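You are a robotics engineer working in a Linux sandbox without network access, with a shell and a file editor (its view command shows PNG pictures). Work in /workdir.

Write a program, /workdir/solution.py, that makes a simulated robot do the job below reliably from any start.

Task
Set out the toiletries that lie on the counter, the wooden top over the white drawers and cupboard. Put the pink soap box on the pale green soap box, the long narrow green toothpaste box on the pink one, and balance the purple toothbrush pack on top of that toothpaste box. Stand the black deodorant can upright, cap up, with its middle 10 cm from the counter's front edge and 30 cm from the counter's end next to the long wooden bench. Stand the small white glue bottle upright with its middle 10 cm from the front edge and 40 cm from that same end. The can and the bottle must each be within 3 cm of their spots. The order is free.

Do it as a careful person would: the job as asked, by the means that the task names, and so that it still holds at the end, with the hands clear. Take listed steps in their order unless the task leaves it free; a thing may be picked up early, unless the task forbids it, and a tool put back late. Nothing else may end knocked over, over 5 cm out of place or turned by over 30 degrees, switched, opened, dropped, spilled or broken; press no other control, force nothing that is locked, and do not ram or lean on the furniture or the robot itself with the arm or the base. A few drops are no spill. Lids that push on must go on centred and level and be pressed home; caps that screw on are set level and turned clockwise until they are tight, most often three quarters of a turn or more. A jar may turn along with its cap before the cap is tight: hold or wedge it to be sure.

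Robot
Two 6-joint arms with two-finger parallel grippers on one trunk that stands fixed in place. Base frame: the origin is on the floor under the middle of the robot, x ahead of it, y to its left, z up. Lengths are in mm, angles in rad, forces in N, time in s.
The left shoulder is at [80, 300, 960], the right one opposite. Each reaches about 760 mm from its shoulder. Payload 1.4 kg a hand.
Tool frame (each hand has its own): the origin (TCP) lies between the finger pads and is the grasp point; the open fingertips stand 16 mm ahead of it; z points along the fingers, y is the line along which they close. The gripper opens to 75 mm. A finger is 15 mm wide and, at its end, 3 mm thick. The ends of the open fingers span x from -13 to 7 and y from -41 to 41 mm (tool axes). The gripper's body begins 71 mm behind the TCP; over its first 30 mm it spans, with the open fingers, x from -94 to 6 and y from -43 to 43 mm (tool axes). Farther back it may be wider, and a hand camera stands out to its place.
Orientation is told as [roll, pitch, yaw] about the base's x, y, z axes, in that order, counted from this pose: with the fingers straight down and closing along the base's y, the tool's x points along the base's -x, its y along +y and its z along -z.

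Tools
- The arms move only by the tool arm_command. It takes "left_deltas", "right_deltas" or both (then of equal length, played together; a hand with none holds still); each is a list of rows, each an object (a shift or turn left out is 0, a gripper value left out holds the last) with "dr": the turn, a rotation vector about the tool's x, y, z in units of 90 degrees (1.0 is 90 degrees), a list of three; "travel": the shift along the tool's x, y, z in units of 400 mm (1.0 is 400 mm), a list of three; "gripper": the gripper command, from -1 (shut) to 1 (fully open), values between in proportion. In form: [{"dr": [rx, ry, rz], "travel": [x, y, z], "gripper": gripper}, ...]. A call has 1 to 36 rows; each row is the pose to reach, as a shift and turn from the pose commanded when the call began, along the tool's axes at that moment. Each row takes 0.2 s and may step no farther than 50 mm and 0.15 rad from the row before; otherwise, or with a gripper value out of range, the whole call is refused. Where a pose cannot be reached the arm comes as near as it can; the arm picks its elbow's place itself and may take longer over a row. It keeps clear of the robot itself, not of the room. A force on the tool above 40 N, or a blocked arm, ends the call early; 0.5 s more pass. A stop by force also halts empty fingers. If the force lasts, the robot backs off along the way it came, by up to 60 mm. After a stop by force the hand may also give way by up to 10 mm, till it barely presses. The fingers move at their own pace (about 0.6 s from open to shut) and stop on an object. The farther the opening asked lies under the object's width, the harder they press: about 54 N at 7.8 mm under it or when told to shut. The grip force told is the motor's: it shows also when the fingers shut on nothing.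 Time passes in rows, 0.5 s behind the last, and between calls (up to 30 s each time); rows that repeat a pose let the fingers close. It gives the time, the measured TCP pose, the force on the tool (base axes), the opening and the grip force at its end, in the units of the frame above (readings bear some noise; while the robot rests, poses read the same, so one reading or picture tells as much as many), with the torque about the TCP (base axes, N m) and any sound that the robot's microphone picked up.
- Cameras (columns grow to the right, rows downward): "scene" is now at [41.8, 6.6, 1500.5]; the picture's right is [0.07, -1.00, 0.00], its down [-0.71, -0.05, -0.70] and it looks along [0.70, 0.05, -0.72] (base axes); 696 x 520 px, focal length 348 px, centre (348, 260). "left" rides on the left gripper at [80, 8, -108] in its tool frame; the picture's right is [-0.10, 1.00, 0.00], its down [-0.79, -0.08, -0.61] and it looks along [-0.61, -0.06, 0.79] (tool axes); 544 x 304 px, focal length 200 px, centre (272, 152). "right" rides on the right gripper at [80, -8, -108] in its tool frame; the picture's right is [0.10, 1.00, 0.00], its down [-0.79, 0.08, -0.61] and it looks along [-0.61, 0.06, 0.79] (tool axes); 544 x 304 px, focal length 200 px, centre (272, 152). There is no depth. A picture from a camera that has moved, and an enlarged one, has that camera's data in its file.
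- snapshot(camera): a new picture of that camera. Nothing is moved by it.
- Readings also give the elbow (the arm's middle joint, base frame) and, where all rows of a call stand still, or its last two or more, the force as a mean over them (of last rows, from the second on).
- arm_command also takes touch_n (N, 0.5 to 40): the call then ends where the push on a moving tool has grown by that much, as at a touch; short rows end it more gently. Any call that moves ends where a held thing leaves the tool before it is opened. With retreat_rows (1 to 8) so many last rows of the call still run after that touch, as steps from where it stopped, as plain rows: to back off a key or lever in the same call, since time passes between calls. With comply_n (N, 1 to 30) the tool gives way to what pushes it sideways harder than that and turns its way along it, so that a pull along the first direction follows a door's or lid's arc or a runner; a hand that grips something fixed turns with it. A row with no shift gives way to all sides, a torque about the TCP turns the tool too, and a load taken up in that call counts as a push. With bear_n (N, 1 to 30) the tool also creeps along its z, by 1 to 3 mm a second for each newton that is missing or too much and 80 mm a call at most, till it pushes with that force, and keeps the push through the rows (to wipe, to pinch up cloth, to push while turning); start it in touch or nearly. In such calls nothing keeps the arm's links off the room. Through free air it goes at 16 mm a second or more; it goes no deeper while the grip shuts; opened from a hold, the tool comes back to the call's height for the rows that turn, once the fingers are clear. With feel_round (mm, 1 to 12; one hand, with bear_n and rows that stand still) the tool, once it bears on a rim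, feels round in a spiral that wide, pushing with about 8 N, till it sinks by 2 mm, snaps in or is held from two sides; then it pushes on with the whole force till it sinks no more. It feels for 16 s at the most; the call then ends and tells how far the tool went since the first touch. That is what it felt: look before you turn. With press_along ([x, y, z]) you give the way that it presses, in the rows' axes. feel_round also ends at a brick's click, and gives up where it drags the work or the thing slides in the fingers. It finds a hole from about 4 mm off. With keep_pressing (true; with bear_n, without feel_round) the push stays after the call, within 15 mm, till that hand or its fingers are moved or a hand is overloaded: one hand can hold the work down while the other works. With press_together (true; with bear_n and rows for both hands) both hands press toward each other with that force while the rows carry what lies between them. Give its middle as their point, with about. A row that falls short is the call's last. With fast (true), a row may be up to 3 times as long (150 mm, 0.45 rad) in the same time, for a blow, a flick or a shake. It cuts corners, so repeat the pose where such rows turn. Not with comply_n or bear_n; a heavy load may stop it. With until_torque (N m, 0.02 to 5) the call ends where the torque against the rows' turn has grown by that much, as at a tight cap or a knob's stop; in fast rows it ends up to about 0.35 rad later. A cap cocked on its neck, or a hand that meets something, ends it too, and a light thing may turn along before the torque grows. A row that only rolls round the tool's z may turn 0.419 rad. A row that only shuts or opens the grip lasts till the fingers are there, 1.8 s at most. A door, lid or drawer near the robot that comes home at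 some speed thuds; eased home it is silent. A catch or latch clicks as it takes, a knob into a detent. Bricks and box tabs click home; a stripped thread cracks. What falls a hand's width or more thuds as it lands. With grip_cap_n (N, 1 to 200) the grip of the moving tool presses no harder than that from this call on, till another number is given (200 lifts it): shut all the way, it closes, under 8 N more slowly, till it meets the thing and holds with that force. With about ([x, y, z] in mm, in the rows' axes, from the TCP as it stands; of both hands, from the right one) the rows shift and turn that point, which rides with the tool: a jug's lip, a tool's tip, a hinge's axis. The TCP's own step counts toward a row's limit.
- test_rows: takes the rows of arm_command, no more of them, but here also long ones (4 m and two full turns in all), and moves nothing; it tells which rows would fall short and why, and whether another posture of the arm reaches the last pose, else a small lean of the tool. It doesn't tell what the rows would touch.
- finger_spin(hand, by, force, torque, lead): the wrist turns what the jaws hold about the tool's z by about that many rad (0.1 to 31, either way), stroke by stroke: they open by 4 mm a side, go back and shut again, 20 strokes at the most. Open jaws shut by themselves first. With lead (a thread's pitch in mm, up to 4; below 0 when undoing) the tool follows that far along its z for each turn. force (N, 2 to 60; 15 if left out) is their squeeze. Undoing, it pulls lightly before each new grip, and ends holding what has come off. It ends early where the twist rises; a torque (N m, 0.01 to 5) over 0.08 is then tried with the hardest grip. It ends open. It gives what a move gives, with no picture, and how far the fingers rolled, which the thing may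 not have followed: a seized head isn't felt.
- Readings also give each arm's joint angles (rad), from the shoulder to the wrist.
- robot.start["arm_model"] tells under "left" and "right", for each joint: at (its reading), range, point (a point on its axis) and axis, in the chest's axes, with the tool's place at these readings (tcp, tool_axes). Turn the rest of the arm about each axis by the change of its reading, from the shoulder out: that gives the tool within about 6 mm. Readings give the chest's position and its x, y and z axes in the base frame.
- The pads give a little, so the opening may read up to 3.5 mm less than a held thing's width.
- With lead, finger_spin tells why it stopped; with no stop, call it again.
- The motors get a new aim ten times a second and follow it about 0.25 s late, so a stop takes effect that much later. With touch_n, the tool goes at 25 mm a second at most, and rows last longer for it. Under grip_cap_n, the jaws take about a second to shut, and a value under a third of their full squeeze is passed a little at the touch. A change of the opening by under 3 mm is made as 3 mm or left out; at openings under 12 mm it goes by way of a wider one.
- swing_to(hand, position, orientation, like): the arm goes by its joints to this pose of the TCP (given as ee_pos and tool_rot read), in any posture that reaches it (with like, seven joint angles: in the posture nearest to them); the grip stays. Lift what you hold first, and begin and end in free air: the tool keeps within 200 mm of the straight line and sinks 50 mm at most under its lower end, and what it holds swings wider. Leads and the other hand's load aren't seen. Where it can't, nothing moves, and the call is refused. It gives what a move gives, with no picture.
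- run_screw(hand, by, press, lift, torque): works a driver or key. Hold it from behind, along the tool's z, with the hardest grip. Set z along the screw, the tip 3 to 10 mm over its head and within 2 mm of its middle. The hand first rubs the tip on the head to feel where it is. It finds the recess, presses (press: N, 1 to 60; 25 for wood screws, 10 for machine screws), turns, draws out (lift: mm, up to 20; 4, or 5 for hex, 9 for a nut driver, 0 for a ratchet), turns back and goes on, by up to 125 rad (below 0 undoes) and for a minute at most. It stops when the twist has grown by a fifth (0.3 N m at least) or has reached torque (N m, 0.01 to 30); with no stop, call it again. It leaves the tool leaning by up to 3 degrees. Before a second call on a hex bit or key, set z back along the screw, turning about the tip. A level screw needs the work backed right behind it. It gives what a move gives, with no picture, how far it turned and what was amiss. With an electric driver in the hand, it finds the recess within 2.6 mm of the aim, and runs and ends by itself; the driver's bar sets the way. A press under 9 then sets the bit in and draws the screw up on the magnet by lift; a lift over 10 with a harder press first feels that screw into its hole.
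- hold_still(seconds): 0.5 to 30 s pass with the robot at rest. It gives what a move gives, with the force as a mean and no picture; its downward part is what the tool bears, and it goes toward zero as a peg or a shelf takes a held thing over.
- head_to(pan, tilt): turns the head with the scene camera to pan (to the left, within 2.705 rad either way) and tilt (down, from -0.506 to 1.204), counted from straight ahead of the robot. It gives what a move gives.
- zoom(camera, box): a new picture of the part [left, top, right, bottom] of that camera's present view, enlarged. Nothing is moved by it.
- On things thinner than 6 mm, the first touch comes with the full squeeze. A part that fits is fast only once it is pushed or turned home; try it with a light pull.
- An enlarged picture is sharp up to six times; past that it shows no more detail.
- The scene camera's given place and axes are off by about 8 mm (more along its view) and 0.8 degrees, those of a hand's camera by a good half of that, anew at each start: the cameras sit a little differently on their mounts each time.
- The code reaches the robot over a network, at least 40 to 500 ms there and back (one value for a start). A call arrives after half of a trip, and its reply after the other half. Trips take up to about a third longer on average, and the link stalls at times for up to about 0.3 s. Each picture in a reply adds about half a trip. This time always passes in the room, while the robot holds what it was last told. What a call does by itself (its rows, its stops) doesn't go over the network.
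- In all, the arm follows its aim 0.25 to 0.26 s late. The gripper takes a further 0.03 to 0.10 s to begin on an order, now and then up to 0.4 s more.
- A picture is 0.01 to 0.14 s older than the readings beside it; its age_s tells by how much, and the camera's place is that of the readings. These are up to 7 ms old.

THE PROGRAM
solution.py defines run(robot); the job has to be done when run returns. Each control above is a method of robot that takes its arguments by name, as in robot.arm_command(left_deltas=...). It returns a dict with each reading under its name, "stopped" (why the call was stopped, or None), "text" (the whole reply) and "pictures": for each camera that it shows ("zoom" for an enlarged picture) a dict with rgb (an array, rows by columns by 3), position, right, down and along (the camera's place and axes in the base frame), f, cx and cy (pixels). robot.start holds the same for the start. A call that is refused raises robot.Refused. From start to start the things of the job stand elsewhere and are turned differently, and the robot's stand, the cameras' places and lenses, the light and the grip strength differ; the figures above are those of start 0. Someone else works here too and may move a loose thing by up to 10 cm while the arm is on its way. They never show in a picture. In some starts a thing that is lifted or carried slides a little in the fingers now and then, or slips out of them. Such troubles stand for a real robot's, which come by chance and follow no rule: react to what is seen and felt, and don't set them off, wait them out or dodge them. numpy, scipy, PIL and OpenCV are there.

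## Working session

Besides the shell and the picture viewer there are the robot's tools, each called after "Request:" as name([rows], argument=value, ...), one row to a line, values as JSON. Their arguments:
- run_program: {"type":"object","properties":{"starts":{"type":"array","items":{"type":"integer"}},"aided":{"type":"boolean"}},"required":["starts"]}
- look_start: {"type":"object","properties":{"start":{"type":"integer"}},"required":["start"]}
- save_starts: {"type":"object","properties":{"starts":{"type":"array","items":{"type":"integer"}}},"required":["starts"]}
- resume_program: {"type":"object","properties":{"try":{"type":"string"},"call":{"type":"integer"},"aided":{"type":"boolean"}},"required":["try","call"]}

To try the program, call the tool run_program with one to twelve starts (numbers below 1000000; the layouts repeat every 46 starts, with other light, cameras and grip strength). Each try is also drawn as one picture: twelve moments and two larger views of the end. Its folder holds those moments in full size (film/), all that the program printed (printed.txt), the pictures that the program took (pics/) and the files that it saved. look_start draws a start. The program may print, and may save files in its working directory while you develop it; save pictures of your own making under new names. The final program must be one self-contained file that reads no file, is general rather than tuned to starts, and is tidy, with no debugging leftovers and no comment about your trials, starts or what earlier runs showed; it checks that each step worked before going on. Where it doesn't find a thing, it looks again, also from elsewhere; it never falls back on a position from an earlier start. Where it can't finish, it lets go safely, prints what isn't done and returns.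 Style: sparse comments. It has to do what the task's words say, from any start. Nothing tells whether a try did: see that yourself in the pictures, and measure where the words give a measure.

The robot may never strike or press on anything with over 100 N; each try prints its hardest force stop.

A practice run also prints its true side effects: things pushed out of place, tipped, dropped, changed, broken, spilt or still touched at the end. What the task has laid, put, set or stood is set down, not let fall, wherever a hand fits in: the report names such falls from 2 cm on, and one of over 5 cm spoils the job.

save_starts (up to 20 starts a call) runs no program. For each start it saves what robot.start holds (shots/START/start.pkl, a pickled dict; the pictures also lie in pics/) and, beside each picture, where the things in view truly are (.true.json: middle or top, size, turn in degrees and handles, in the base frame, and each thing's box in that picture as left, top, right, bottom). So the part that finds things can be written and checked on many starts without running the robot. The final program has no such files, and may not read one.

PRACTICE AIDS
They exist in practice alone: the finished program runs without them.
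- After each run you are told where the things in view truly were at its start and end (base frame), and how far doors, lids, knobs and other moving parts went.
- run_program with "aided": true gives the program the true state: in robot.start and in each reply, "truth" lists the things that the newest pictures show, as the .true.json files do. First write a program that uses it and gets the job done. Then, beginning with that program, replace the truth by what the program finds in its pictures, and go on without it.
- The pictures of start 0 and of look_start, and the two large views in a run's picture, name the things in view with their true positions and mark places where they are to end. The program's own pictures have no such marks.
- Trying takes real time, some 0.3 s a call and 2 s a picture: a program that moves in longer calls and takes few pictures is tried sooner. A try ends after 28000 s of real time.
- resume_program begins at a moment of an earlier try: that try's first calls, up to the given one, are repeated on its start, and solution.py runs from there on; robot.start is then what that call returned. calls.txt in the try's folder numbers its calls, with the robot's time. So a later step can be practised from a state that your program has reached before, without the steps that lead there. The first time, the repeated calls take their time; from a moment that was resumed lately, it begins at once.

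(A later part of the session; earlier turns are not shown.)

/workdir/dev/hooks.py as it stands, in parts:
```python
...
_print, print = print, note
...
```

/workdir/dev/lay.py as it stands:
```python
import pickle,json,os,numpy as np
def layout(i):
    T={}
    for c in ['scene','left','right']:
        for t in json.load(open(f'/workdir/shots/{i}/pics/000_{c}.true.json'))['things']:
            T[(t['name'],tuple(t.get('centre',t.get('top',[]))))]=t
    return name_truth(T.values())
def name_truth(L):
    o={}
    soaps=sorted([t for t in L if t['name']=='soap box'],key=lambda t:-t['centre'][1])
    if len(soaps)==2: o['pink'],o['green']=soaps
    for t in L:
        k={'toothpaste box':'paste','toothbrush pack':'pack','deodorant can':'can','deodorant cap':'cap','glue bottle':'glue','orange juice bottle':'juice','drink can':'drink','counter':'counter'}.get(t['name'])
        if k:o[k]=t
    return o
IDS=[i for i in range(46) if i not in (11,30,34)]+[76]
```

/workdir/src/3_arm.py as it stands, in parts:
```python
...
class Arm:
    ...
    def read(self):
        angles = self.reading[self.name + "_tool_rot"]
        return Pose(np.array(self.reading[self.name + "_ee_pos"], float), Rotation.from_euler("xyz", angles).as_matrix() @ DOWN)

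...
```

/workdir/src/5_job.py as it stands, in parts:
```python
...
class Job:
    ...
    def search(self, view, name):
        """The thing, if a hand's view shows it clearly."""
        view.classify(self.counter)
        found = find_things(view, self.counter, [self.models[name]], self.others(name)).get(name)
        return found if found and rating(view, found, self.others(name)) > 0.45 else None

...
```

```bash
cd /workdir && cat dev/hooks.py dev/ed.py dev/lg.py dev/mo.py dev/s1.py dev/build.sh; ls runs | tail -30
```

```text
# ---- dev hooks
import pickle, time, traceback
np.set_printoptions(precision=1, suppress=True, linewidth=200)
LOG = []; HELD = []
T0 = time.time()
NOTES = open('notes.txt', 'w'); BRIEF = []
def note(*a):
    _print(f"[{len(LOG)}]", *a, file=NOTES, flush=True)
    w = str(a[0]).split()[0]
    if w in ('FETCH', 'SHOVE'): BRIEF.append(('' if w == 'FETCH' else '>') + a[1])
    elif w not in ('look', 'held', 'glide', 'grip', 'survey'): BRIEF.append(f'[{len(LOG)}:' + ' '.join(map(str, a)).replace('Trying again: ', '')[:110] + ']')
_print, print = print, note
class Spy:
    def __init__(s, robot):
        s.r = robot; s.start = robot.start; s.Refused = robot.Refused; s.truth = None
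    def __getattr__(s, n):
        def f(**k):
            r = getattr(s.r, n)(**k)
            LOG.append((n, {a: b for a, b in k.items() if 'deltas' not in a}, {a: b for a, b in r.items() if a != 'pictures'}))
            if r.get('pictures'): s.pic = list(r['pictures'].values())[0]
            if r.get('truth'): s.truth = r['truth']
            if r['stopped']: note('STOP', r['stopped'])
            return r
        return f
def draw(view, things, tag, rgb):
    im = rgb.copy()
    for t in things:
        P, n = view.outline(t, [o for o in things if o.name != 'counter'])
        if not len(P): continue
        ok = view.peaks(P, n, 2) @ [0.3, 1, 1, 1, 0.3] > .2
        for u, g in zip(view.project(P), ok): cv2.circle(im, tuple((u * 16).astype(int)), 14, (0, 255, 0) if g else (255, 0, 0), -1, 16, 4)
    cv2.putText(im, f'{len(LOG)} {tag}', (2, 14), 0, .5, (255, 255, 0))
    cv2.imwrite(f'v{len(LOG):03}_{tag}.jpg', im[..., ::-1])
def wrap(cls, name):
    def deco(g):
        f = getattr(cls, name)
        setattr(cls, name, lambda s, *a, **k: g(f, s, *a, **k))
    return deco
@wrap(Job, 'look')
def _(f, s, arm):
    o = arm.offset.copy(); views = []; av = arm.view
    arm.view = lambda: views.append(av()) or views[-1]
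    try: v = f(s, arm)
    finally:
        del arm.view; v = views[0]; d = (arm.offset - o) * [1, 1, 1, 57, 57, 57]
        sup = ' '.join(f'{t.name}:{a:.2f}/{n}' for t in [s.counter] + s.others() for a, n in [v.support(t, s.others())] if n and t.name not in BYSTANDERS)
        note('look', arm.name[0], 'd', d, sup); draw(v, [s.counter] + s.others(), 'look', s.robot.pic['rgb'])
    return v
@wrap(Job, 'find_held')
def _(f, s, arm, v):
    h = arm.held; free = v.free.copy(); f(s, arm, v); v = copy.copy(v); v.free = free
    HELD.append((len(LOG), arm.name, h.name, h.p, h.R, arm.held.p, arm.held.R, tuple(arm.mount), arm.opening(), arm.pose().R))
    note('held', h.name, 'moved', arm.held.p - h.p, np.degrees(turn_of(arm.held.R @ h.R.T)), np.round(v.support(arm.held), 2), 'w', arm.opening()); draw(v, [arm.held], 'held', s.robot.pic['rgb'])
@wrap(Job, 'survey')
def _(f, s):
    old = dict(s.things); views = []; cv = s.counter_view
    s.counter_view = lambda: views.append((cv(), s.robot.pic['rgb'])) or views[-1][0]
    f(s); del s.counter_view; v, rgb = views[0]; draw(v, [s.counter] + s.others(), 'survey', rgb)
    note('survey', ' '.join(f"{n}:{rating(v, t, s.others()):.2f}" + (f"{t.p}" if n not in old else f"{t.p - old[n].p}" if norm(t.p - old[n].p) > 2 else '') for n, t in s.things.items()), 'MISSING' * bool(s.missing()), [t.name for t in s.missing()] or '')
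@wrap(Job, 'fetch')
def _(f, s, name, plan):
    note('FETCH', name, plan.arm.name, f'cost {plan.cost:.1f} tilt {np.degrees(np.arccos(-plan.pick.R[2,2])):.0f} lean {np.degrees(plan.pick.R[2,1]):.0f}', 'q', np.degrees(plan.arm.joints(plan.pick)).astype(int), (s.things[name].pose().inverse() * plan.pick).p); f(s, name, plan)
@wrap(Job, 'shove')
def _(f, s, sh, plan):
    t = sh.thing
    note('SHOVE', t.name, plan.arm.name, f'cost {plan.cost:.1f} tilt {np.degrees(np.arccos(-plan.pick.R[2,2])):.0f}', 'at', (sh.contact - t.p) @ t.R, sh.stroke @ t.R, 'from', t.p, f'{np.degrees(t.footing()[0]):.0f}', 'to', sh.outcome.p, f'{np.degrees(sh.outcome.footing()[0]):.0f}'); f(s, sh, plan)
@wrap(Arm, 'glide')
def _(f, s, goal, *a, **k):
    n = len(LOG); D = norm(goal.p - s.pose().p); f(s, goal, *a, **k)
    if s.miss(goal) > 3.5 or len(LOG) > n + 2: note('  glide', round(D), 'x', len(LOG) - n, 'left', goal.p - s.pose().p, 'F', np.array(s.reading[s.name + '_wrist_force']))
@wrap(Arm, 'grip')
def _(f, s, o, **k):
    f(s, o, **k)
    if o == 0: note('  grip', s.opening(), s.reading[s.name + '_gripper_force'])
@wrap(Job, 'lower')
def _(f, s, arm, pose, firm):
    n = len(LOG); z = arm.offset[2]; ok = f(s, arm, pose, firm)
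    note('  glide down', arm.held.name, ok, len(LOG) - n, 'dz', round(arm.offset[2] - z, 1), 'left', pose.p - arm.pose().p, np.degrees(turn_of(pose.R.T @ arm.pose().R)), 'F', np.array(arm.reading[arm.name + '_wrist_force']))
    return ok
_run = run
ROUNDS = 20
def run(robot):
    try: _run(Spy(robot))
    except Exception: traceback.print_exc()
    pickle.dump(LOG, open('log.pkl', 'wb')); pickle.dump(HELD, open('held.pkl', 'wb'))
    _print(*BRIEF, 'real', round(time.time() - T0))
def sub(f,a,b):
    s=open(f).read(); assert a in s,(f,a); open(f,'w').write(s.replace(a,b))
def between(f,a,b,new):
    s=open(f).read(); i=s.index(a); j=s.index(b,i) if b else len(s); open(f,'w').write(s[:i]+new+s[j:])
G,V,A,P,J=[f'/workdir/src/{n}.py' for n in ('1_geom','2_vision','3_arm','4_plan','5_job')];H='/workdir/dev/hooks.py'
import pickle,sys,numpy as np
d,h,a,b=sys.argv[1],sys.argv[2],int(sys.argv[3]),int(sys.argv[4])
L=pickle.load(open(f'runs/{d}/log.pkl','rb'))
for i in range(a-1,b):
    n,k,r=L[i]
    if n=='arm_command':
        q=np.degrees(r[h+'_joint angles']).round(1)[[0,1,3,4,5,6]]
        print(i+1,r['time_s'],k or '',r[h+'_ee_pos'],np.degrees(r[h+'_tool_rot']).round(1),q,'F',r[h+'_wrist_force'],r[h+'_gripper_width'],[l for l in r['text'].split('\n') if ':' not in l[:22] or 'note' in l[:22] or 'reach' in l])
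import sys,cv2,glob,numpy as np
d=sys.argv[1];ims=[]
for k in sys.argv[2:]:
    for f in sorted(glob.glob(f'runs/{d}/v{k}*.jpg')):
        im=cv2.imread(f);ims.append(cv2.resize(im,(680,380)) if im.shape[0]<400 else cv2.resize(im[40:429],(680,380)))
while len(ims)%2: ims.append(ims[0]*0)
cv2.imwrite('/tmp/m.jpg',np.vstack([np.hstack(ims[i:i+2]) for i in range(0,len(ims),2)]),[1,85])
exec(open('/workdir/dev/load.py').read())
class Sim(Job):
    def __init__(s,i,seed):
        class R: start={};Refused=KeyboardInterrupt
        super().__init__(R);s.log=[];s.rng=np.random.default_rng(abs(seed))
        s.counter,s.things=truth_world(layout(i));c=s.counter
        for k,d in (('juice',(-88,330)),('drink',(-128,430)),('can',(-198,154)),('glue',(-80,100))):
            if k not in s.things: s.things[k]=s.models[k].resting(c.p[:2]-[23,4]+d,rx(-np.pi/2) if k=='can' else np.eye(3),900)
        for a in s.arms: a.P=a.tool(a.parked);a.pose=lambda a=a:a.P;a.width=None;a.opening=lambda a=a:a.width or 75
        if seed<0:
            k=s.things['pack'];s.things['pack']=k.at(k.p+[-seed//100*4,-20,0],k.R)
        elif seed:
            k=s.rng.choice(['pink','paste','pack','can','glue']);t=s.things[k]
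            for _ in range(100):
                a=s.rng.uniform(0,7);u=t.at(t.p+s.rng.uniform(60,100)*rz(a)[:,0],t.R)
                if c.from_middle(u.p)<.9 and gap(u.placed(u.skin()),0.,solids_of(s.others(k)))>8 and min(norm(u.p-b.base) for b in s.arms)<780: s.things[k]=u;s.log.append('~'+k);break
    def survey(s): pass
    def withdraw(s,arm):
        if not arm.held: arm.route(arm.parked,s.solids());arm.P=arm.tool(arm.parked)
    def fetch(s,name,plan):
        a=plan.arm;t=s.things[name];a.width=opening_for(t);a.route(a.joints(backed_off(plan.pick)),s.solids());a.width=grip_width(t)
        a.held=squared(t.at(*(plan.pick.inverse()*s.things.pop(name))));a.P=backed_off(plan.pick)
        s.log.append(f'{name}:{a.name[0]}{plan.cost:.0f}'+(f't{np.degrees(np.arccos(-plan.pick.R[2,2])):.0f}o{abs(a.held.pose().inverse().p[0]):.0f}' if name=='pack' else ''))
    def set_down(s,arm,goals,base):
        g=plan_place(arm,goals,solids_of(s.others()))
        if g is None: s.log.append('NOPLACE');return False
        p=g*arm.held.pose().inverse();arm.route(arm.joints(p.shifted(UP*45)),s.solids())
        t=s.things[arm.held.name]=arm.held.at(*g);arm.held=None;arm.P=backed_off(p);arm.width=opening_for(t)
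        if not s.done(t.name): s.log.append('ASIDE')
        elif base is not s.counter: s.log[-1]+=f'a{np.degrees(np.arccos(min(1,abs(t.R[:,0]@base.R[:,0])))):.0f}'
        return True
    def shove(s,sh,plan):
        a=plan.arm;name=sh.thing.name;t=s.things[name];a.width=1e-6;a.route(a.joints(backed_off(plan.pick)),s.solids())
        room=min(a.clearance(plan.pick.shifted(sh.stroke*k),solids_of(s.others(name)),0) for k in (0,.5,1))
        u=sh.outcome;ang=turn_of(u.R@t.R.T)[2];s.things[name]=t.at(t.p+(u.p-t.p)*s.rng.uniform(.8,1.1),rz(ang*s.rng.uniform(.75,1.2))@t.R);d=unit(sh.stroke)@t.R
        s.log.append(f'>{name}{plan.cost:.0f}/{norm(sh.stroke):.0f}{"L" if abs(d[0])>.7 else ""}/{np.degrees(abs(ang)):.0f}');a.P=plan.goal.shifted(UP*45)
def one(a):
    s=Sim(*a);t0=time.time();import io,contextlib;f=io.StringIO()
    try:
        with contextlib.redirect_stdout(f): s.work()
    except GiveUp as e: s.log.append('GIVEUP '+str(s.undone()))
    return f'{a} '+' '.join(s.log)+' '+' '.join(set(f.getvalue().replace('Trying again:','!').split('\n')))+f' {time.time()-t0:.0f}s'
if __name__=='__main__':
    from multiprocessing import Pool
    seeds=eval(sys.argv[1]);ids=eval(sys.argv[2]) if len(sys.argv)>2 else IDS
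    with Pool(2) as P: print('\n'.join(P.map(one,[(i,k and k*100+i*(k>0)) for k in seeds for i in ids],1)))
cd /workdir; cat src/[0-9]*.py > solution.py; for f in "$@"; do cat dev/$f.py >> solution.py; done; python -m py_compile solution.py && wc -l solution.py; rm -rf __pycache__
019_start112
019_start113
019_start115
019_start2
019_start22
020_start116
020_start117
020_start118
020_start119
020_start120
020_start121
020_start123
020_start124
020_start125
020_start127
020_start138
020_start142
021_start119
022_start128
022_start129
022_start130
022_start131
022_start132
022_start133
022_start134
022_start135
022_start136
022_start137
022_start165
022_start168
```

```bash
cd /workdir && head -c 7000 runs/022_start129/notes.txt; echo; python dev/lg.py 022_start129 left 50 75 | cut -c1-260
```

```text
[20] survey green:0.98[ 455.3 -117.7  915.5] pack:0.91[ 694.6 -223.2  907.5] can:0.81[454.  286.9 924.5] pink:0.85[455.6  48.5 915.5] glue:0.92[590.4 182.5 954. ] paste:0.83[ 512.7 -280.7  917. ] juice:0.55[ 564.4  462.3 1018.5] drink:0.57[520.5 557.7 957.5]  
[20] FETCH can left cost 6.1 tilt 34 lean 5 q [ 7 25 86 67 33 98] [-2.3  0.4  6. ]
[25] look l d [-17.6   3.7   4.6  -0.4  -0.6   1. ] counter:1.00/65 green:0.93/20 can:1.00/54 pink:1.00/34 glue:0.88/38 paste:0.87/15
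[28] look l d [ 0.9 -1.9 -0.6 -0.  -0.  -0.3] counter:1.00/64 green:0.94/18 can:1.00/57 pink:1.00/29 glue:0.95/21 paste:0.88/15
[30] look l d [-0.5  1.5 -0.9 -0.2  0.2  0.4] counter:0.99/61 green:0.00/1 can:1.00/56 pink:1.00/16 glue:0.71/29 paste:1.00/3
[31]   grip 47.5 38.3
[32]   glide 60 x 1 left [ 1.7 -1.3  4.3] F [-4.6 -1.2 -3.3]
[33] held can moved [ 0.4 -0.1 -0.5] [ 0.  -0.2  0. ] [ 1. 45.] w 47.5
[36] held can moved [ 0.1  0.2 -0.4] [-0.1  0.  -0.1] [ 1. 45.] w 47.5
[36] look l d [-3.1  3.  -7.4 -1.1 -1.1 -0. ] counter:1.00/35 glue:0.98/23
[38] held can moved [ 0.   0.2 -0.1] [-0.1 -0.1 -0.1] [ 1. 45.] w 47.5
[38] look l d [ 0.  -0.3  0.3  0.1 -0.1 -0. ] counter:1.00/35 glue:1.00/21
[40]   glide down can True 2 dz -1.6 left [-0.1  0.1  0. ] [-0.5  0.9 -0.8] F [ 0.7 -0.1  2.5]
[46] survey juice:0.56 can:0.94 drink:0.54 glue:0.90 paste:0.83 green:0.98 pink:0.84 pack:0.91  
[46] FETCH glue left cost 2.4 tilt 46 lean 0 q [-9 37 69 30 13 15] [-2.2 -2.9 -8.4]
[51] look l d [ 3.7 -2.8  9.5  0.6  1.3 -0.5] counter:1.00/65 glue:0.97/57 paste:0.98/45 green:1.00/39 pink:0.98/56 pack:0.97/17
[54] look l d [-0.3 -2.2 -0.5 -0.  -0.  -0.3] counter:1.00/55 glue:0.98/61 paste:0.94/36 green:1.00/25 pink:0.95/69 pack:0.93/17
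[56] look l d [ 0.8  2.9  0.  -0.   0.   0.2] counter:0.98/49 glue:0.97/54 paste:0.96/30 green:1.00/6 pink:1.00/39 pack:0.89/20
[57]   grip 33.8 15.2
[58]   glide 60 x 1 left [3.7 0.1 8.3] F [-0.9 -0.9 -4.1]
[59] held glue moved [ 2.1 -0.6 12.3] [  0.8 -11.9   0.4] [ 0.9 42. ] w 33.8
[60] STOP stopped in row 10 (left hand): the held thing left the tool; the commanded pose is now the measured one
[60] Trying again: stopped in row 10 (left hand): the held thing left the tool; the commanded pose is now the measured one
[61] survey juice:0.29 can:0.92 drink:0.15 paste:0.85 green:0.99 pink:0.86 pack:0.91  
[63] held glue moved [0.1 0.7 0.8] [-0.4 -0.2 -0. ] [ 0.5 31. ] w 18.6
[63] look l d [-1.2 -3.3 -1.4 -0.1 -0.4  0.2] counter:1.00/37 can:1.00/80 paste:1.00/6 green:1.00/10 pink:0.97/83 pack:1.00/15
[66]   glide 22 x 3 left [-10.3   0.6 -11.8] F [-1.  -0.4  5.5]
[67] held glue moved [0. 0. 0.] [0. 0. 0.] [ 0.5 31. ] w 18.6
[67] look l d [ 0.9 -0.6  2.5 -0.3 -0.5  0.1] counter:1.00/42 can:1.00/82 green:1.00/2 pink:0.98/77 pack:0.96/16
[70]   glide 18 x 3 left [ -8.3   1.4 -12.1] F [ 2.2  0.1 16.1]
[71] held glue moved [ 0.  -0.4 -0.1] [ 0.2  0.2 -0.1] [ 0.5 31. ] w 18.6
[71] look l d [ 2.1  0.2  2.1 -0.  -0.7  0.1] counter:1.00/41 can:1.00/82 paste:1.00/1 green:1.00/4 pink:0.96/76 pack:1.00/16
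[74]   glide 18 x 3 left [-6.5  1.2 -7.2] F [ 4.4 -1.5 21.9]
[75] held glue moved [0.  0.1 0. ] [-0.1  0.2 -0.1] [ 0.5 31. ] w 18.6
[75] look l d [ 3.2 -0.5  3.6 -0.8 -0.4  0.1] counter:0.84/40 can:0.73/86 paste:1.00/2 green:1.00/6 pink:0.97/77 pack:1.00/16
[78]   glide 15 x 3 left [-7.4  1.4 -8.7] F [ 5.4 -1.7 26.9]
[79] held glue moved [-0.4  0.1 -0.3] [-0.1 -0.1 -0.1] [ 0.5 32. ] w 18.6
[79] look l d [ 1.  -0.4  5.   0.4 -1.  -0.4] counter:1.00/41 can:1.00/82 paste:1.00/3 green:1.00/4 pink:0.97/77 pack:1.00/16
[80] STOP stopped in row 4 (left hand): the arm was blocked (hand on something outside); the commanded pose is now the measured one
[80] Trying again: stopped in row 4 (left hand): the arm was blocked (hand on something outside); the commanded pose is now the measured one
[81] survey juice:0.49 can:0.00 drink:0.00 paste:0.84 green:0.98 pink:0.85 pack:0.91  
[83] held glue moved [-0.   0.2 -0.1] [-0.2  0.   0.1] [ 0.5 32. ] w 18.6
[83] look l d [ -5.7   2.9 -12.8   0.6   2.5   0.2] counter:1.00/42 can:0.97/73 paste:1.00/8 green:1.00/16 pink:0.97/80 pack:0.99/14
[86]   glide 22 x 3 left [-9.4 -0.3 -9.9] F [1.5 1.  9.3]
[87] held glue moved [0. 0. 0.] [0. 0. 0.] [ 0.3 32. ] w 18.6
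[87] look l d [ 0.6  1.8  2.   0.3 -0.2  0.1] counter:1.00/40 can:1.00/84 pink:0.96/75 pack:0.99/16
[90] Trying again: the left arm fell short
[91] survey juice:0.42 can:0.00 drink:0.49 paste:0.84 green:0.98 pink:0.86 pack:0.91  
[93] held glue moved [0. 0. 0.] [0. 0. 0.] [ 0.2 32. ] w 18.6
[93] look l d [ 0.1 -0.5 -2.6 -0.3  0.2 -0.4] counter:0.94/88 can:1.00/49 pink:0.98/66
[95] held glue moved [0. 0. 0.] [0. 0. 0.] [ 0.2 32. ] w 18.6
[95] look l d [-0.1  0.1 -0.   0.   0.1 -0.1] counter:0.96/75 can:1.00/52 pink:0.99/61
[99]   glide down glue False 4 dz 0.0 left [-3.7  0.4 14.3] [ 0.4 -1.3 -0.5] F [ 1.8 -0.8  2.6]
[99] Trying again: the glue bottle has not come down on its place
[100] survey juice:0.48 can:0.00 drink:0.59 paste:0.84 green:0.98 pink:0.86 pack:0.91  
[102] held glue moved [0. 0. 0.] [0. 0. 0.] [ 0.2 32. ] w 18.6
[102] look l d [-0.  -2.6 -0.6  0.2 -0.2 -0. ] counter:0.90/67 can:1.00/57
[105] held glue moved [0. 0. 0.] [0. 0. 0.] [ 0.2 32. ] w 18.6
[105] look l d [ 0.1 -0.2 -0.3  0.1  0.   0.1] counter:0.87/69 can:1.00/61
[109]   glide down glue False 4 dz 0.0 left [-2.5 -1.  29.9] [ 1. -1. -1.] F [ 3.4 -1.7  2. ]
[109] Trying again: the glue bottle has not come down on its place
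[110] survey juice:0.39 can:0.00 drink:0.18 paste:0.84 green:0.98 pink:0.85 pack:0.91  
[112] held glue moved [0. 0. 0.] [0. 0. 0.] [ 0.2 32. ] w 18.6
[112] look l d [-0.5 -0.1  1.  -0.1  0.3 -0. ] counter:1.00/45 can:1.00/73 pink:0.99/84 pack:0.96/17
[114] held glue moved [0. 0. 0.] [0. 0. 0.] [ 0. 32.] w 18.6
[114] look l d [-0.2  0.3 -0.6  0.   0.2 -0. ] counter:0.99/44 can:1.00/73 pink:0.97/79 pack:0.98/18
[118]   glide down glue False 4 dz 0.0 left [-1.5 -1.9 34.1] [ 0.4 -1.1  0. ] F [ 1.  -0.5  3.1]
[118] Trying again: the glue bottle has not come down on its place
[119] survey juice:0.49 can:0.00 drink:0.52 paste:0.84 green:0.98 pink:0.85 pack:0.91  
[121] held glue moved [0. 0. 0.] [0. 0. 0.] [ 0.1 32. ] w 18.6
[121] look l d [ 0.8  2.2  0.7 -0.  -0.2  0.4] counter:1.00/54 can:1.00/37 pink:0.96/73 pack:1.00/20
[124] held glue moved [0. 0. 0.] [0. 0. 0.] [ 0.1 32. ] w 18.6
[124] look l d [-0.3 -2.3 -0.2  0.   0.2 -0.4] counter:1.00/56 can:0.97/39 pink:0.96/75 pack:0.95/20
[128]   glide down glue False 4 dz 0.0 left [-2.   1.  36.6] [ 0.3 -1.6  0.1] F [ 1.  -0.6  2.9]
[128] Trying again: the glue bottle has not come down on its place
[129] survey juice:0.44 can:0.00 drink:0.40 paste:0.84 green:0.98 pink:0.87 pack:0.91  
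[131] held glue moved [0. 0. 0.] [0. 0. 0.] [ 0. 32.] w 18.6
[131] look l d [-0.8 -0.3 -0.2  0.1  0.1  0. ] counter:1.00/41 can:0.99/39 paste:0.93/30 green:1.00/38 pink:0.95/93 pack:1.00/14
[133] held glue moved [0. 0. 0.] [0. 0. 0.] [ 0. 32.] w 18.6
[133] look l d [ 0.1  0.3  0.3  0.  -0.1 -0. ] counter:1.00/
50 83.5  [584.3, 188.9, 1008.1] [  1.8 -44.6 -32.4] [  8.8  30.3  68.   39.   75.4 -17.1] F [-0.5, 0.3, 0.2] 62.7 ["left joints allow a turn about the tool's z of: [1.745, -2.443]"]
52 85.8  [589.1, 186.8, 975.7] [  1.9 -45.6 -30.1] [  9.3  30.3  76.   29.6  77.2 -14.8] F [-6.2, 1.8, -2.5] 62.7 ["left joints allow a turn about the tool's z of: [1.745, -2.269]"]
53 86.9  [586.9, 188.9, 974.5] [  0.8 -45.  -29.2] [  8.9  30.2  76.   30.3  76.5 -14.6] F [-1.6, 0.2, -0.9] 62.7 ["left joints allow a turn about the tool's z of: [1.745, -2.269]"]
55 89.3  [606.5, 180.9, 942.3] [  1.5 -45.3 -28.6] [  9.8  35.4  75.5  24.9  78.2 -13.3] F [-8.7, 2.3, -0.5] 62.7 ["left joints allow a turn about the tool's z of: [1.745, -2.269]"]
57 92.6  [606.4, 180.6, 942.1] [  1.4 -45.3 -28.2] [  9.9  35.5  75.5  24.9  78.5 -13. ] F [-6.3, 1.9, 0.4] 33.8 ["left joints allow a turn about the tool's z of: [1.745, -2.269]"]
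58 94.8  [576.5, 193.5, 986.2] [  0.7 -43.7 -27.9] [  8.9  28.4  75.6  33.7  77.7 -13.9] F [-0.9, -0.9, -4.1] 33.8 ["left joints allow a turn about the tool's z of: [1.745, -2.269]"]
60 98.9  [520.4, 206.4, 987.6] [ -3.6 -31.4  13.3] [ 13.   25.3  74.5  50.1 100.1  22.6] F [0.9, -0.2, 1.3] 19.4 ["left joints allow a turn about the tool's z of: [2.443, -1.571]", 'stopped in row 10 (left hand): the held thing left the tool; the commanded pos
62 101.2  [476.0, 240.4, 994.4] [  1.6 -32.9  -7.4] [ 9.  11.9 91.5 43.7 92.5  1.3] F [4.5, -1.3, 0.9] 18.6 ["left joints allow a turn about the tool's z of: [2.094, -2.094]"]
64 103.9  [489.9, 240.6, 985.6] [  1.  -36.5  -7.6] [ 8.3 11.9 94.9 36.7 91.4  0.6] F [-0.8, -0.9, 4.8] 18.6 ["left joints allow a turn about the tool's z of: [2.094, -2.094]"]
65 105.4  [488.0, 239.0, 985.2] [  1.3 -37.   -7.7] [ 8.7 11.2 96.1 35.7 91.9  0.8] F [5.4, -0.8, 8.2] 18.6 ["left joints allow a turn about the tool's z of: [2.094, -2.094]"]
66 107.0  [487.8, 241.1, 984.5] [  1.4 -36.8  -7.6] [ 8.5 11.2 96.1 35.9 91.9  0.7] F [-1.0, -0.4, 5.5] 18.6 ["left joints allow a turn about the tool's z of: [2.094, -2.094]"]
68 109.3  [486.3, 239.8, 983.8] [  1.4 -36.   -7.9] [ 8.7 11.6 95.5 36.9 91.9  0.7] F [4.1, -0.2, 11.3] 18.6 ["left joints allow a turn about the tool's z of: [2.094, -2.094]"]
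69 111.0  [485.4, 241.3, 982.9] [  1.8 -35.9  -8. ] [ 8.6 11.4 95.8 36.8 92.1  0.5] F [2.8, 0.0, 12.4] 18.6 ["left joints allow a turn about the tool's z of: [2.094, -2.094]"]
70 112.4  [484.9, 240.9, 982.3] [  1.8 -35.8  -8.1] [ 8.7 11.4 96.  36.8 92.2  0.5] F [2.2, 0.1, 16.1] 18.6 ["left joints allow a turn about the tool's z of: [2.094, -2.094]"]
72 114.9  [483.4, 241.0, 980.1] [  2.  -35.5  -8.1] [ 8.8 11.4 96.3 36.8 92.4  0.6] F [1.5, 0.1, 16.5] 18.6 ["left joints allow a turn about the tool's z of: [2.094, -2.094]"]
73 116.4  [482.9, 241.6, 978.6] [  2.  -35.1  -8. ] [ 8.7 11.6 96.3 37.  92.4  0.6] F [2.9, -1.2, 19.8] 18.6 ["left joints allow a turn about the tool's z of: [2.094, -2.094]"]
74 117.6  [481.1, 241.3, 975.3] [  1.8 -34.7  -8.2] [ 8.7 11.7 96.8 36.9 92.1  0.4] F [4.4, -1.5, 21.9] 18.6 ["left joints allow a turn about the tool's z of: [2.094, -2.094]"]
```

```bash
cd /workdir && cat runs/022_start128/notes.txt | cut -c1-230; ls runs/022_start128 | tr '\n' ' '; cat dev/load.py dev/data.py
```

```text
[20] survey green:0.95[469.  -80.8 915.5] pink:0.87[468.   70.5 915.5] paste:0.87[ 499.7 -346.8  917. ] can:0.76[476.7 228.7 924.5] glue:0.64[617.1 160.6 954. ] pack:0.84[ 709.4 -259.3  907.5] juice:0.54[ 587.5  403.9 1018.5] drin
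[20] FETCH can left cost 5.4 tilt 33 lean 4 q [-1 29 80 65 32 89] [-1.6  0.3 10.2]
[25] look l d [ 7.8 -8.1  6.  -1.5 -2.9 -2. ] counter:1.00/67 green:0.98/20 pink:0.97/32 paste:0.92/15 can:1.00/52 glue:0.94/48
[28] look l d [ 0.5 -0.1 -0.9 -0.1 -0.  -0.1] counter:1.00/64 green:1.00/18 pink:0.97/27 paste:1.00/13 can:1.00/59 glue:0.91/39
[30] look l d [ 0.1  0.2 -0.5 -0.1  0.1  0.2] counter:0.99/58 green:0.88/16 pink:1.00/11 paste:1.00/1 can:1.00/60 glue:0.85/49
[31]   grip 47.5 36.8
[32]   glide 60 x 1 left [ 3.8 -1.7  5.4] F [-0.9 -0.4 -1.8]
[33] held can moved [-0.2 -0.  -0.6] [-0.1 -0.1 -0.2] [ 1. 48.] w 47.5
[36] held can moved [ 0.1  0.1 -0.3] [-0.1 -0.  -0.1] [ 1. 48.] w 47.5
[36] look l d [-6.6  3.8 -7.6 -0.8  3.3  1.2] counter:1.00/33 glue:0.91/42
[38] held can moved [ 0.   0.1 -0. ] [-0.   0.  -0.1] [ 1. 48.] w 47.5
[38] look l d [ 0.1  0.8 -0.7  0.2  0.1 -0.1] counter:1.00/36 glue:0.94/37
[40]   glide down can True 2 dz -4.6 left [-2.3 -1.7  0. ] [-0.5  1.4 -0.2] F [-1.3  0.8  2.1]
[46] survey juice:0.56 can:0.92 drink:0.56 glue:0.72 paste:0.89 green:0.95 pink:0.89 pack:0.83  
[46] FETCH glue left cost 1.0 tilt 50 lean 0 q [-13  32  80  17   0   3] [ 3.8  0.  -6.6]
[50] look l d [ 3.8 -2.6 15.4  2.8 -2.6 -2.1] counter:1.00/87 glue:0.91/53 pink:1.00/14 pack:1.00/16
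[53]   glide 39 x 3 left [-0.5 -1.6  3. ] F [-0.5 -0.4 -1.8]
[54] look l d [ 0.1 -1.9 -0.9 -0.1 -0.  -0.1] counter:0.99/70 glue:0.95/65 pink:1.00/30 pack:0.93/13
[56] look l d [ 0.1 -0.  -0.2  0.  -0.   0.1] counter:0.99/71 glue:0.97/65 pink:1.00/29 pack:0.97/13
[59]   glide 36 x 3 left [-0.9  0.7  0.1] F [-4.4  1.3 -0.8]
[60] look l d [ 1.3  2.5  0.4  0.1 -0.1  0.2] counter:1.00/65 glue:0.91/60 pack:1.00/11
[61]   grip 30.6 13.6
[62]   glide 60 x 1 left [ 0.5 -2.   6.4] F [ 4.4 -1.8 -0.8]
[63] held glue moved [-0.4 -0.2  0.5] [ 0.2  0.  -0.1] [ 0.9 40. ] w 30.6
[65] held glue moved [ 0.   0.2 -0. ] [-0.1  0.3  0.2] [ 0.9 40. ] w 30.6
[65] look l d [-2.5 -0.8 -4.2 -0.6  1.8  0.9] counter:0.90/54 can:1.00/53 pink:1.00/48
[68] held glue moved [-0.3 -0.1  0.5] [-0.   0.2  0. ] [ 0.9 40. ] w 30.6
[68] look l d [-0.4 -1.2 -0.1  0.1  0.  -0.1] counter:0.90/53 can:1.00/50 pink:0.95/73
[70]   glide down glue True 2 dz 1.3 left [-3.5  0.8  0. ] [ 0.7 -0.9 -0.5] F [0.9 0.1 2.2]
[72]   glide 60 x 1 left [ 1.7 -0.3  3.6] F [ 1.  -0.5 -0.8]
[75] survey juice:0.57 can:0.93 drink:0.58 glue:0.77 paste:0.87 green:0.95 pink:0.90 pack:0.84  
[75] SHOVE pack right cost 4.2 tilt 45 at [ 82.6 -13.    0. ] [-34.  112.6   0. ] from [ 709.5 -259.4  907.5] 118 to [ 673.  -302.8  907.5] 161
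[76]   grip 0.0 0.1
[80] look r d [  5.7  -7.3 -14.3  -0.7   3.8  -3.1] counter:1.00/35 green:1.00/14 pack:1.00/32
[83]   glide 19 x 3 left [ 0.9 -1.3  4.3] F [3.1 0.9 1.6]
[84] look r d [-0.5 -0.1 -0.7  0.   0.3 -0. ] counter:1.00/35 pack:1.00/35
[87]   glide 5 x 3 left [-0.9  1.3 -0.6] F [-0.7 -0.8 -2. ]
[88] look r d [-0.7  0.8 -0.  -0.   0.2  0. ] counter:1.00/34 pack:1.00/34
[91]   glide 125 x 2 left [-2.8 -0.7 -3.8] F [ 6.   1.9 -0.1]
[96] survey juice:0.58 can:0.92 drink:0.57 glue:0.76 paste:0.87 green:0.95 pink:0.91 pack:0.90[-10.8  -7.    0. ]  
[96] FETCH pink right cost 4.8 tilt 35 lean 0 q [43 38 68 33  0 -3] [-0.3  0.   7.6]
[101] look r d [ 4.6 -7.9  1.2 -2.7 -1.5 -0.1] counter:0.92/117 can:0.93/6 glue:0.97/16 green:1.00/33 pink:0.86/72
[104]   glide 26 x 3 left [-0.1  2.   4.3] F [-1.5 -1.9 -3.5]
[105] look r d [-1.   1.2 -1.2 -0.2  0.1  0.1] counter:0.92/115 can:0.50/2 glue:0.89/13 green:0.99/49 pink:0.85/77
[107] look r d [-0.4  0.5 -0.4  0.1  0.1  0. ] counter:0.91/112 can:0.61/4 glue:0.92/15 green:1.00/44 pink:0.87/78
[110] look r d [ 1.4 -2.1  0.5 -0.2 -0.1 -0.3] counter:0.97/118 glue:1.00/6 green:0.97/48 pink:0.94/72
[111]   grip 63.1 16.4
[112]   glide 60 x 1 left [ 2.   3.7 12.2] F [ 2.2  0.8 -2.4]
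[113] held pink moved [-0.4 -0.1  1.2] [-0.3 -0.3  0. ] [ 0.9 67. ] w 63.1
[115] held pink moved [-0.1  0.2 -0.2] [ 0.1 -0.1  0.1] [ 1. 66.] w 63.1
[115] look r d [-6.1  4.7  4.1  0.4  2.   0.9] counter:1.00/45 can:1.00/9 glue:0.97/5 green:1.00/37
[117] held pink moved [ 0.2 -0.2  0.1] [-0.   0.1  0.1] [ 1. 66.] w 63.1
[117] look r d [-1.  -0.9 -0.4  0.   0.2 -0.4] counter:1.00/57 glue:0.79/14 green:0.99/56
[118]   glide 17 x 1 left [ 0.6 -1.2 -3.2] F [6.7 1.  2. ]
[118]   glide down pink True 1 dz 0.0 left [ 0.6 -1.2 -0.7] [ 0.  -0.1 -0.2] F [6.7 1.  2. ]
[123] survey juice:0.53 can:0.92 drink:0.56 glue:0.71 pink:0.93[ 1.5 -2.2  0. ] paste:0.88 green:0.78 pack:0.90  
[123] FETCH paste right cost 7.1 tilt 32 lean -5 q [-12  30  76  66 -36 -95] [5.9 0.3 9.3]
[127] look r d [-1.9  8.   7.4  2.6  1.2  0.6] counter:1.00/63 can:1.00/3 glue:0.84/11 pink:0.93/23 paste:1.00/47 green:0.91/18 pack:1.00/45
[130]   glide 29 x 3 left [-0.6  1.4 -2.2] F [ 0.3  0.2 -1.5]
[131] look r d [-0.   3.5 -1.7  0.1 -0.  -0.2] counter:1.00/67 pink:0.94/20 paste:0.99/72 green:0.90/15 pack:1.00/42
[134]   glide 38 x 3 left [ 1.9 -0.1  2.1] F [ 2.6  0.3 -1.4]
[135] look r d [-0.7 -0.2 -0.7 -0.3 -0.   0.2] counter:0.74/148 pink:1.00/6 paste:0.99/96 green:0.96/16 pack:0.97/33
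[136]   grip 39.4 16.2
[137]   glide 60 x 1 left [ 2.6 -0.8  2.6] F [-5.2  2.7 -2.9]
[138] held paste moved [-1.3 -0.2 -0.2] [-1.4 -0.5  0.2] [ 1. 84.] w 39.4
[140] held paste moved [0.  0.3 0.1] [-0.4  0.   0. ] [ 1. 84.] w 39.4
[140] look r d [ 4.2  6.1 -2.2 -2.5 -1.6 -1.3] counter:1.00/64 pink:0.85/22
[143] held paste moved [ 0.1  0.  -0.3] [-0.2 -0.1  0.1] [ 1. 84.] w 39.4
[143] look r d [-0.1 -0.1 -0.7 -0.2  0.2  0.2] counter:1.00/61 glue:1.00/2 pink:0.61/29 green:0.50/2
[144]   glide 17 x 1 left [-0.6  1.9 -3.8] F [-4.1 -0.5 -1.9]
[144]   glide down paste True 1 dz 0.0 left [-0.6  1.9 -1.3] [ 0.6 -0.3  0.3] F [-4.1 -0.5 -1.9]
[150] survey juice:0.57 paste:0.82[ 47.5 -38.7 -62. ] can:0.92 drink:0.56 glue:0.72 pink:0.47[-4.9  3.5  0. ] green:0.77 pack:0.90  
[150] FETCH paste right cost 11.6 tilt 45 lean 0 q [  3  24  93  37 -45 -61] [-51.8  -0.    5.3]
[154] look r d [ -2.1 -10.9   0.8   1.9   1.6   0.7] counter:1.00/66 paste:0.15/44 can:0.70/3 glue:0.39/7 pink:0.75/37 green:0.95/29 pack:1.00/22
[154] Trying again: the toothpaste box is not where it was seen
[158] survey juice:0.54 can:0.92 drink:0.57 glue:0.71 pink:0.74 paste:0.89[-49.   22.3  62. ] green:0.77 pack:0.90  
[158] FETCH pack right cost 6.1 tilt 43 lean 0 q [ 3 46 60 28 22 28] [ 0.8  0.  12.9]
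[162] look r d [ 4.8  0.  -1.   1.7 -3.8 -0.4] counter:1.00/90 pack:1.00/38
[165] look r d [-1.9 -2.7 -1.6 -0.2  0.1  0.1] counter:0.99/81 pack:0.96/49
[168] look r d [-1.  -1.9 -0.  -0.1 -0.  -0.1] counter:1.00/83 pack:0.95/47
[171]   glide 23 x 3 left [3.  0.  2.9] F [-7.7 -0.4 -1.8]
[172] look r d [-0.7 -0.9 -0.2  0.   0.1  0.1] counter:1.00/76 pack:0.88/38
[174]   grip 19.3 12.4
[175]   glide 60 x 1 left [1.2 0.1 7.3] F [ 2.7 -0.4 -2.5]
[176] held pack moved [0.1 5.2 0.3] [-0.  -0.5  0.2] [ 1. 33.] w 19.3
[179] held pack moved [-0.1  0.3 -0.1] [-0.1  0.  -0. ] [ 1. 33.] w 19.3
[179] look r d [-0.1 -0.2 -3.9 -2.8  2.1  0.3] counter:0.95/55 can:1.00/3 glue:1.00/1
[182]   glide 25 x 3 left [ 0.2 -0.  -1.6] F [-3.2 -0.7 -1.6]
[183] held pack moved [ 0.1 -0.2  0. ] [ 0.   0.2 -0. ] [ 1. 34.] w 19.3
[183] look r d [-1.  -0.   0.2  0.3  0.1  0.2] counter:0.94/61 can:1.00/3 glue:1.00/2
[184]   glide down pack True 1 dz 0.0 left [-1.2 -1.8  2.9] [-0.  -0.3  0.2] F [2.9 0.8 0.7]
[190] survey juice:0.60 pack:0.89[1.2 1.9 0. ] paste:0.87[ 3.6 -1.   0. ] can:0.92 drink:0.58 glue:0.71 pink:0.77[ 3.4 -2.4  0. ] green:0.78  
[190] All toiletries are set out.
calls.txt film film.png held.pkl log.pkl notes.txt pics printed.txt solution.py v020_survey.jpg v025_look.jpg v028_look.jpg v030_look.jpg v033_held.jpg v036_held.jpg v036_look.jpg v038_held.jpg v038_look.jpg v046_survey.jpg v050_look.jpg v054_look.jpg v056_look.jpg v060_look.jpg v063_held.jpg v065_held.jpg v065_look.jpg v068_held.jpg v068_look.jpg v075_survey.jpg v080_look.jpg v084_look.jpg v088_look.jpg v096_survey.jpg v101_look.jpg v105_look.jpg v107_look.jpg v110_look.jpg v113_held.jpg v115_held.jpg v115_look.jpg v117_held.jpg v117_look.jpg v123_survey.jpg v127_look.jpg v131_look.jpg v135_look.jpg v138_held.jpg v140_held.jpg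 v140_look.jpg v143_held.jpg v143_look.jpg v150_survey.jpg v154_look.jpg v158_survey.jpg v162_look.jpg v165_look.jpg v168_look.jpg v172_look.jpg v176_held.jpg v179_held.jpg v179_look.jpg v183_held.jpg v183_look.jpg v190_survey.jpg import glob,sys,pickle,os,time
sys.path.insert(0,'/workdir/dev')
for _f in sorted(glob.glob('/workdir/src/[0-9]*.py')): exec(compile(open(_f).read(),_f,'exec'))
from data import load,grid,RUNS,name_truth
from lay import layout,IDS
np.set_printoptions(precision=1,suppress=True,linewidth=170)
def truth_world(T):
    th=make_things();W={}
    for k,t in T.items():
        if k not in th: continue
        c=t['centre'];R=rz(np.radians(t['yaw']))
        if k=='can':
            R=rx(-np.pi/2);c=np.array(c)+[0,6,0]
        W[k]=th[k].resting(c,R,900)
    if 'counter' in T: C=np.array(T['counter']['top'],float)
    else: C=np.array(T['can']['centre'])+[198.,-148,0]
    counter=Counter().at([C[0]+23,C[1]+4,900-12.75],np.eye(3))
    return counter,W
import pickle,sys,os,cv2,glob,numpy as np
sys.path.insert(0,'/workdir/dev')
def name_truth(L):
    o={}
    soaps=sorted([t for t in L if t['name']=='soap box'],key=lambda t:-t['centre'][1])
    if len(soaps)==2: o['pink'],o['green']=soaps
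    for t in L:
        k={'toothpaste box':'paste','toothbrush pack':'pack','deodorant can':'can','deodorant cap':'cap','glue bottle':'glue','orange juice bottle':'juice','drink can':'drink','counter':'counter'}.get(t['name'])
        if k:o[k]=t
    return o
def load(d):
    log=pickle.load(open(d+'/log.pkl','rb'))
    Z=[(n,k,list(r['pictures'].values())[0],st,r.get('truth')) for n,k,r,st in log[1:] if r.get('pictures')]
    T=name_truth(Z[0][4])
    if 'counter' not in T:
        x,y,_=T['can']['centre'];T['counter']={'top':[x+198,y-148,900]}
    return dict(T=T,over=Z[0][2],full=Z[1][2],halves=[Z[2][2],Z[3][2]],near=dict(zip(('pink','green','paste','pack','can','glue'),[z[2] for z in Z[4:10]])),
      hand=[(k['camera'],k['target'],p,st,Z[i+1][2]) for i,(n,k,p,st,_) in enumerate(Z) if 'target' in k],
      tips=[(k['camera'],Z[i-1][2],p,st) for i,(n,k,p,st,_) in enumerate(Z) if n=='zoom' and k['camera']!='scene'])
def grid(ims,n,path,scale=1):
    ims=list(ims)
    while len(ims)%n: ims.append(ims[0]*0)
    g=np.vstack([np.hstack(ims[i:i+n]) for i in range(0,len(ims),n)])
    if scale!=1: g=cv2.resize(g,None,fx=scale,fy=scale,interpolation=cv2.INTER_AREA)
    cv2.imwrite(path,g[:,:,::-1] if g.ndim==3 else g,[1,88])
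RUNS=sorted(glob.glob('/workdir/runs/007_*'),key=lambda s:int(s.split('start')[-1]))
```

```bash
cd /workdir && ls runs/022_start129/pics | head -60 | tr '\n' ' '; cat dev/u5.py dev/u6.py; grep -h "look" runs/0{19,20,22}*/notes.txt | wc -l; python - <<'E'
import glob,re,numpy as np
for held,base in (('pink','green'),('paste','pink'),('pack','paste')):
    out=[]
    for f in sorted(glob.glob('runs/02[02]*/notes.txt')+glob.glob('runs/019*/notes.txt')):
        L=open(f).read().split('\n');seq=[]
        for a,b in zip(L,L[1:]):
            if f'held {held} ' in a and ' look ' in b:
                m=re.search(base+r':([\d.]+)/(\d+)',b);seq.append(m.group(2) if m else '0')
        out.append('/'.join(seq[-2:]))
    print(held,' '.join(out))
E
```

```text
000_left.json 000_left.png 000_right.json 000_right.png 000_scene.json 000_scene.png 005_left.json 005_left.png 006_zoom.json 006_zoom.png 011_right.json 011_right.png 012_zoom.json 012_zoom.png 014_scene.json 014_scene.png 015_zoom.json 015_zoom.png 016_zoom.json 016_zoom.png 017_zoom.json 017_zoom.png 018_zoom.json 018_zoom.png 019_zoom.json 019_zoom.png 021_zoom.json 021_zoom.png 022_zoom.json 022_zoom.png 023_zoom.json 023_zoom.png 030_left.json 030_left.png 033_left.json 033_left.png 036_left.json 036_left.png 039_left.json 039_left.png 043_left.json 043_left.png 046_left.json 046_left.png 057_zoom.json 057_zoom.png 064_left.json 064_left.png 067_left.json 067_left.png 070_left.json 070_left.png 074_left.json 074_left.png 076_zoom.json 076_zoom.png 079_left.json 079_left.png 084_left.json 084_left.png import sys;sys.path.insert(0,'dev')
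import t5,vis,kin
exec(open('/workdir/dev/load.py').read())
FINGER=np.array([[-45,3.1,-27.8],[-20,.9,-1.2],[-2,0,13.8],[6.5,.9,15.8],[6.8,3.8,15.6],[7,5.4,6],[7,8.7,-12],[7,15.9,-29.3]])
class Fingers(Thing):
    def __init__(s): super().__init__('fingers',(1,1,1));s.parts=[]
    def edges(s,eye): return s.placed(np.concatenate([polyline((FINGER+[0,37.5,0])*[1,k,1]) for k in(-1,1)]))
out=[]
for r in RUNS:
    D=load(r);c,W=truth_world(D['T']);mount={}
    for h,full,z,st in D['tips']:
        read=Pose(np.array(st[h+'_ee_pos']),kin.rot_of(st[h+'_tool_rot']));v=View(full);v.pose=read.inverse()*v.pose
        f=Fingers().at([0,0,0],np.eye(3));m=align(v,[f],[],v.pose.p,np.diag([4,4,4,.006,.006,.006]),[(16,1500),(5,100),(4,0)])[0]
        mount[h]=m.inverse()*v.pose
    for h,k,pic,st,sz in D['hand']:
        read=Pose(np.array(st[h+'_ee_pos']),kin.rot_of(st[h+'_tool_rot']));v=View(pic);v.pose=read*mount[h];H=t5.hand_points(75)[:,:3]
        for part in (H[(H[:,1]>30)&(H[:,2]>-63)],H[(H[:,1]<-30)&(H[:,2]>-63)],H[(H[:,2]<-50)&(H[:,2]>-85)]): v.cover(read.placed(part),4)
        L=[t for n,t in W.items() if n not in BYSTANDERS]+[c];t0=time.time()
        m,x,cov=align(v,L,[t for n,t in W.items() if n in BYSTANDERS],read.p,np.diag([8,8,8,.05,.05,.05]),[(36,4000),(8,300),(4,0)])
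        true=m.inverse()*read;v.pose=true*mount[h]
        q=kin.ik(h,read.p[None],read.R[None])[0][0];qt=kin.ik(h,true.p[None],true.R[None])[0][0]
        sup=np.array([v.support(t,list(W.values())) for t in L])
        print(r[-7:],h[0],f'{k:5}',(true.p-read.p),'dq',np.degrees(qt-q),'q',np.degrees(q).astype(int),(sup.prod(1).sum()/sup[:,1].sum()).round(2))
exec(open('/workdir/dev/load.py').read())
ims=[]
for r in RUNS:
    D=load(r);v=View(D['full']);c,fix=find_counter(v);tc,W=truth_world(D['T']);M=c.pose()*tc.pose().inverse()
    z=View(D['near']['pack']);z.pose=fix*z.pose;t=refit(z,W['pack'].at(*(M*W['pack'])),[],4,.03,16)
    x,y=np.meshgrid(np.arange(-125,125,.4),np.arange(30,-30,-.4));e=(z.pose.p-t.p)@t.R
    im=sample(D['near']['pack']['rgb'],z.project(t.placed(np.stack([x,y,0*x-6.5],-1))))
    for yy in(-18,0,18): im[int((30-yy)/.4),::6]=(255,0,0)
    for xx in range(-100,101,50): im[::6,int((xx+125)/.4)]=(255,0,0)
    cv2.putText(im,f'shift/mm height {-e[0]/e[2]:.2f} {-e[1]/e[2]:.2f}',(2,12),0,.45,(0,0,0));ims.append(im)
print(D['T']['pack']);grid(ims,2,'dev/a.jpg')
1146
pink 38/52 57/69 50/67 37/62 46/77 46/62 74/79 27/52 43/56 26/51 30/60 77/76 63/69 36/55 44/63 57/85 57/65 52/71 53/49 50/64 41/61 78/77 43/60 41/57 37/56  58/67 68/72 19/40 35/58 31/61 34/53 61/66 39/49 64/63 51/62
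paste 41/45 43/46 36/40 27/31 4/9 55/73 48/52 34/35 13/35 57/68 31/38 39/40 50/60 32/36 0/0 43/63 0/0 32/22 43/37 31/29 15/24 26/17 49/52 31/18 22/29  16/30 47/73 9/17 29/26 57/60 38/40 36/45 0/5 38/43 39/43
pack 44/42 0/0 30/25 0/0 0/0 39/27 27/18 0/0 24/20 4/3 0/0 40/25 16/7 12/6 0/0 0/13 30/23 3/3 53/32 2/2 0/0 41/23 0/0 43/32 0/0  33/23 39/37 0/0 0/9  40/29 48/25 13/14 0/4 35/22
```

```bash
cd /workdir && python dev/mo.py 022_start129 059_held 063_held 061_survey 093_held
```

```text
(no output)
```

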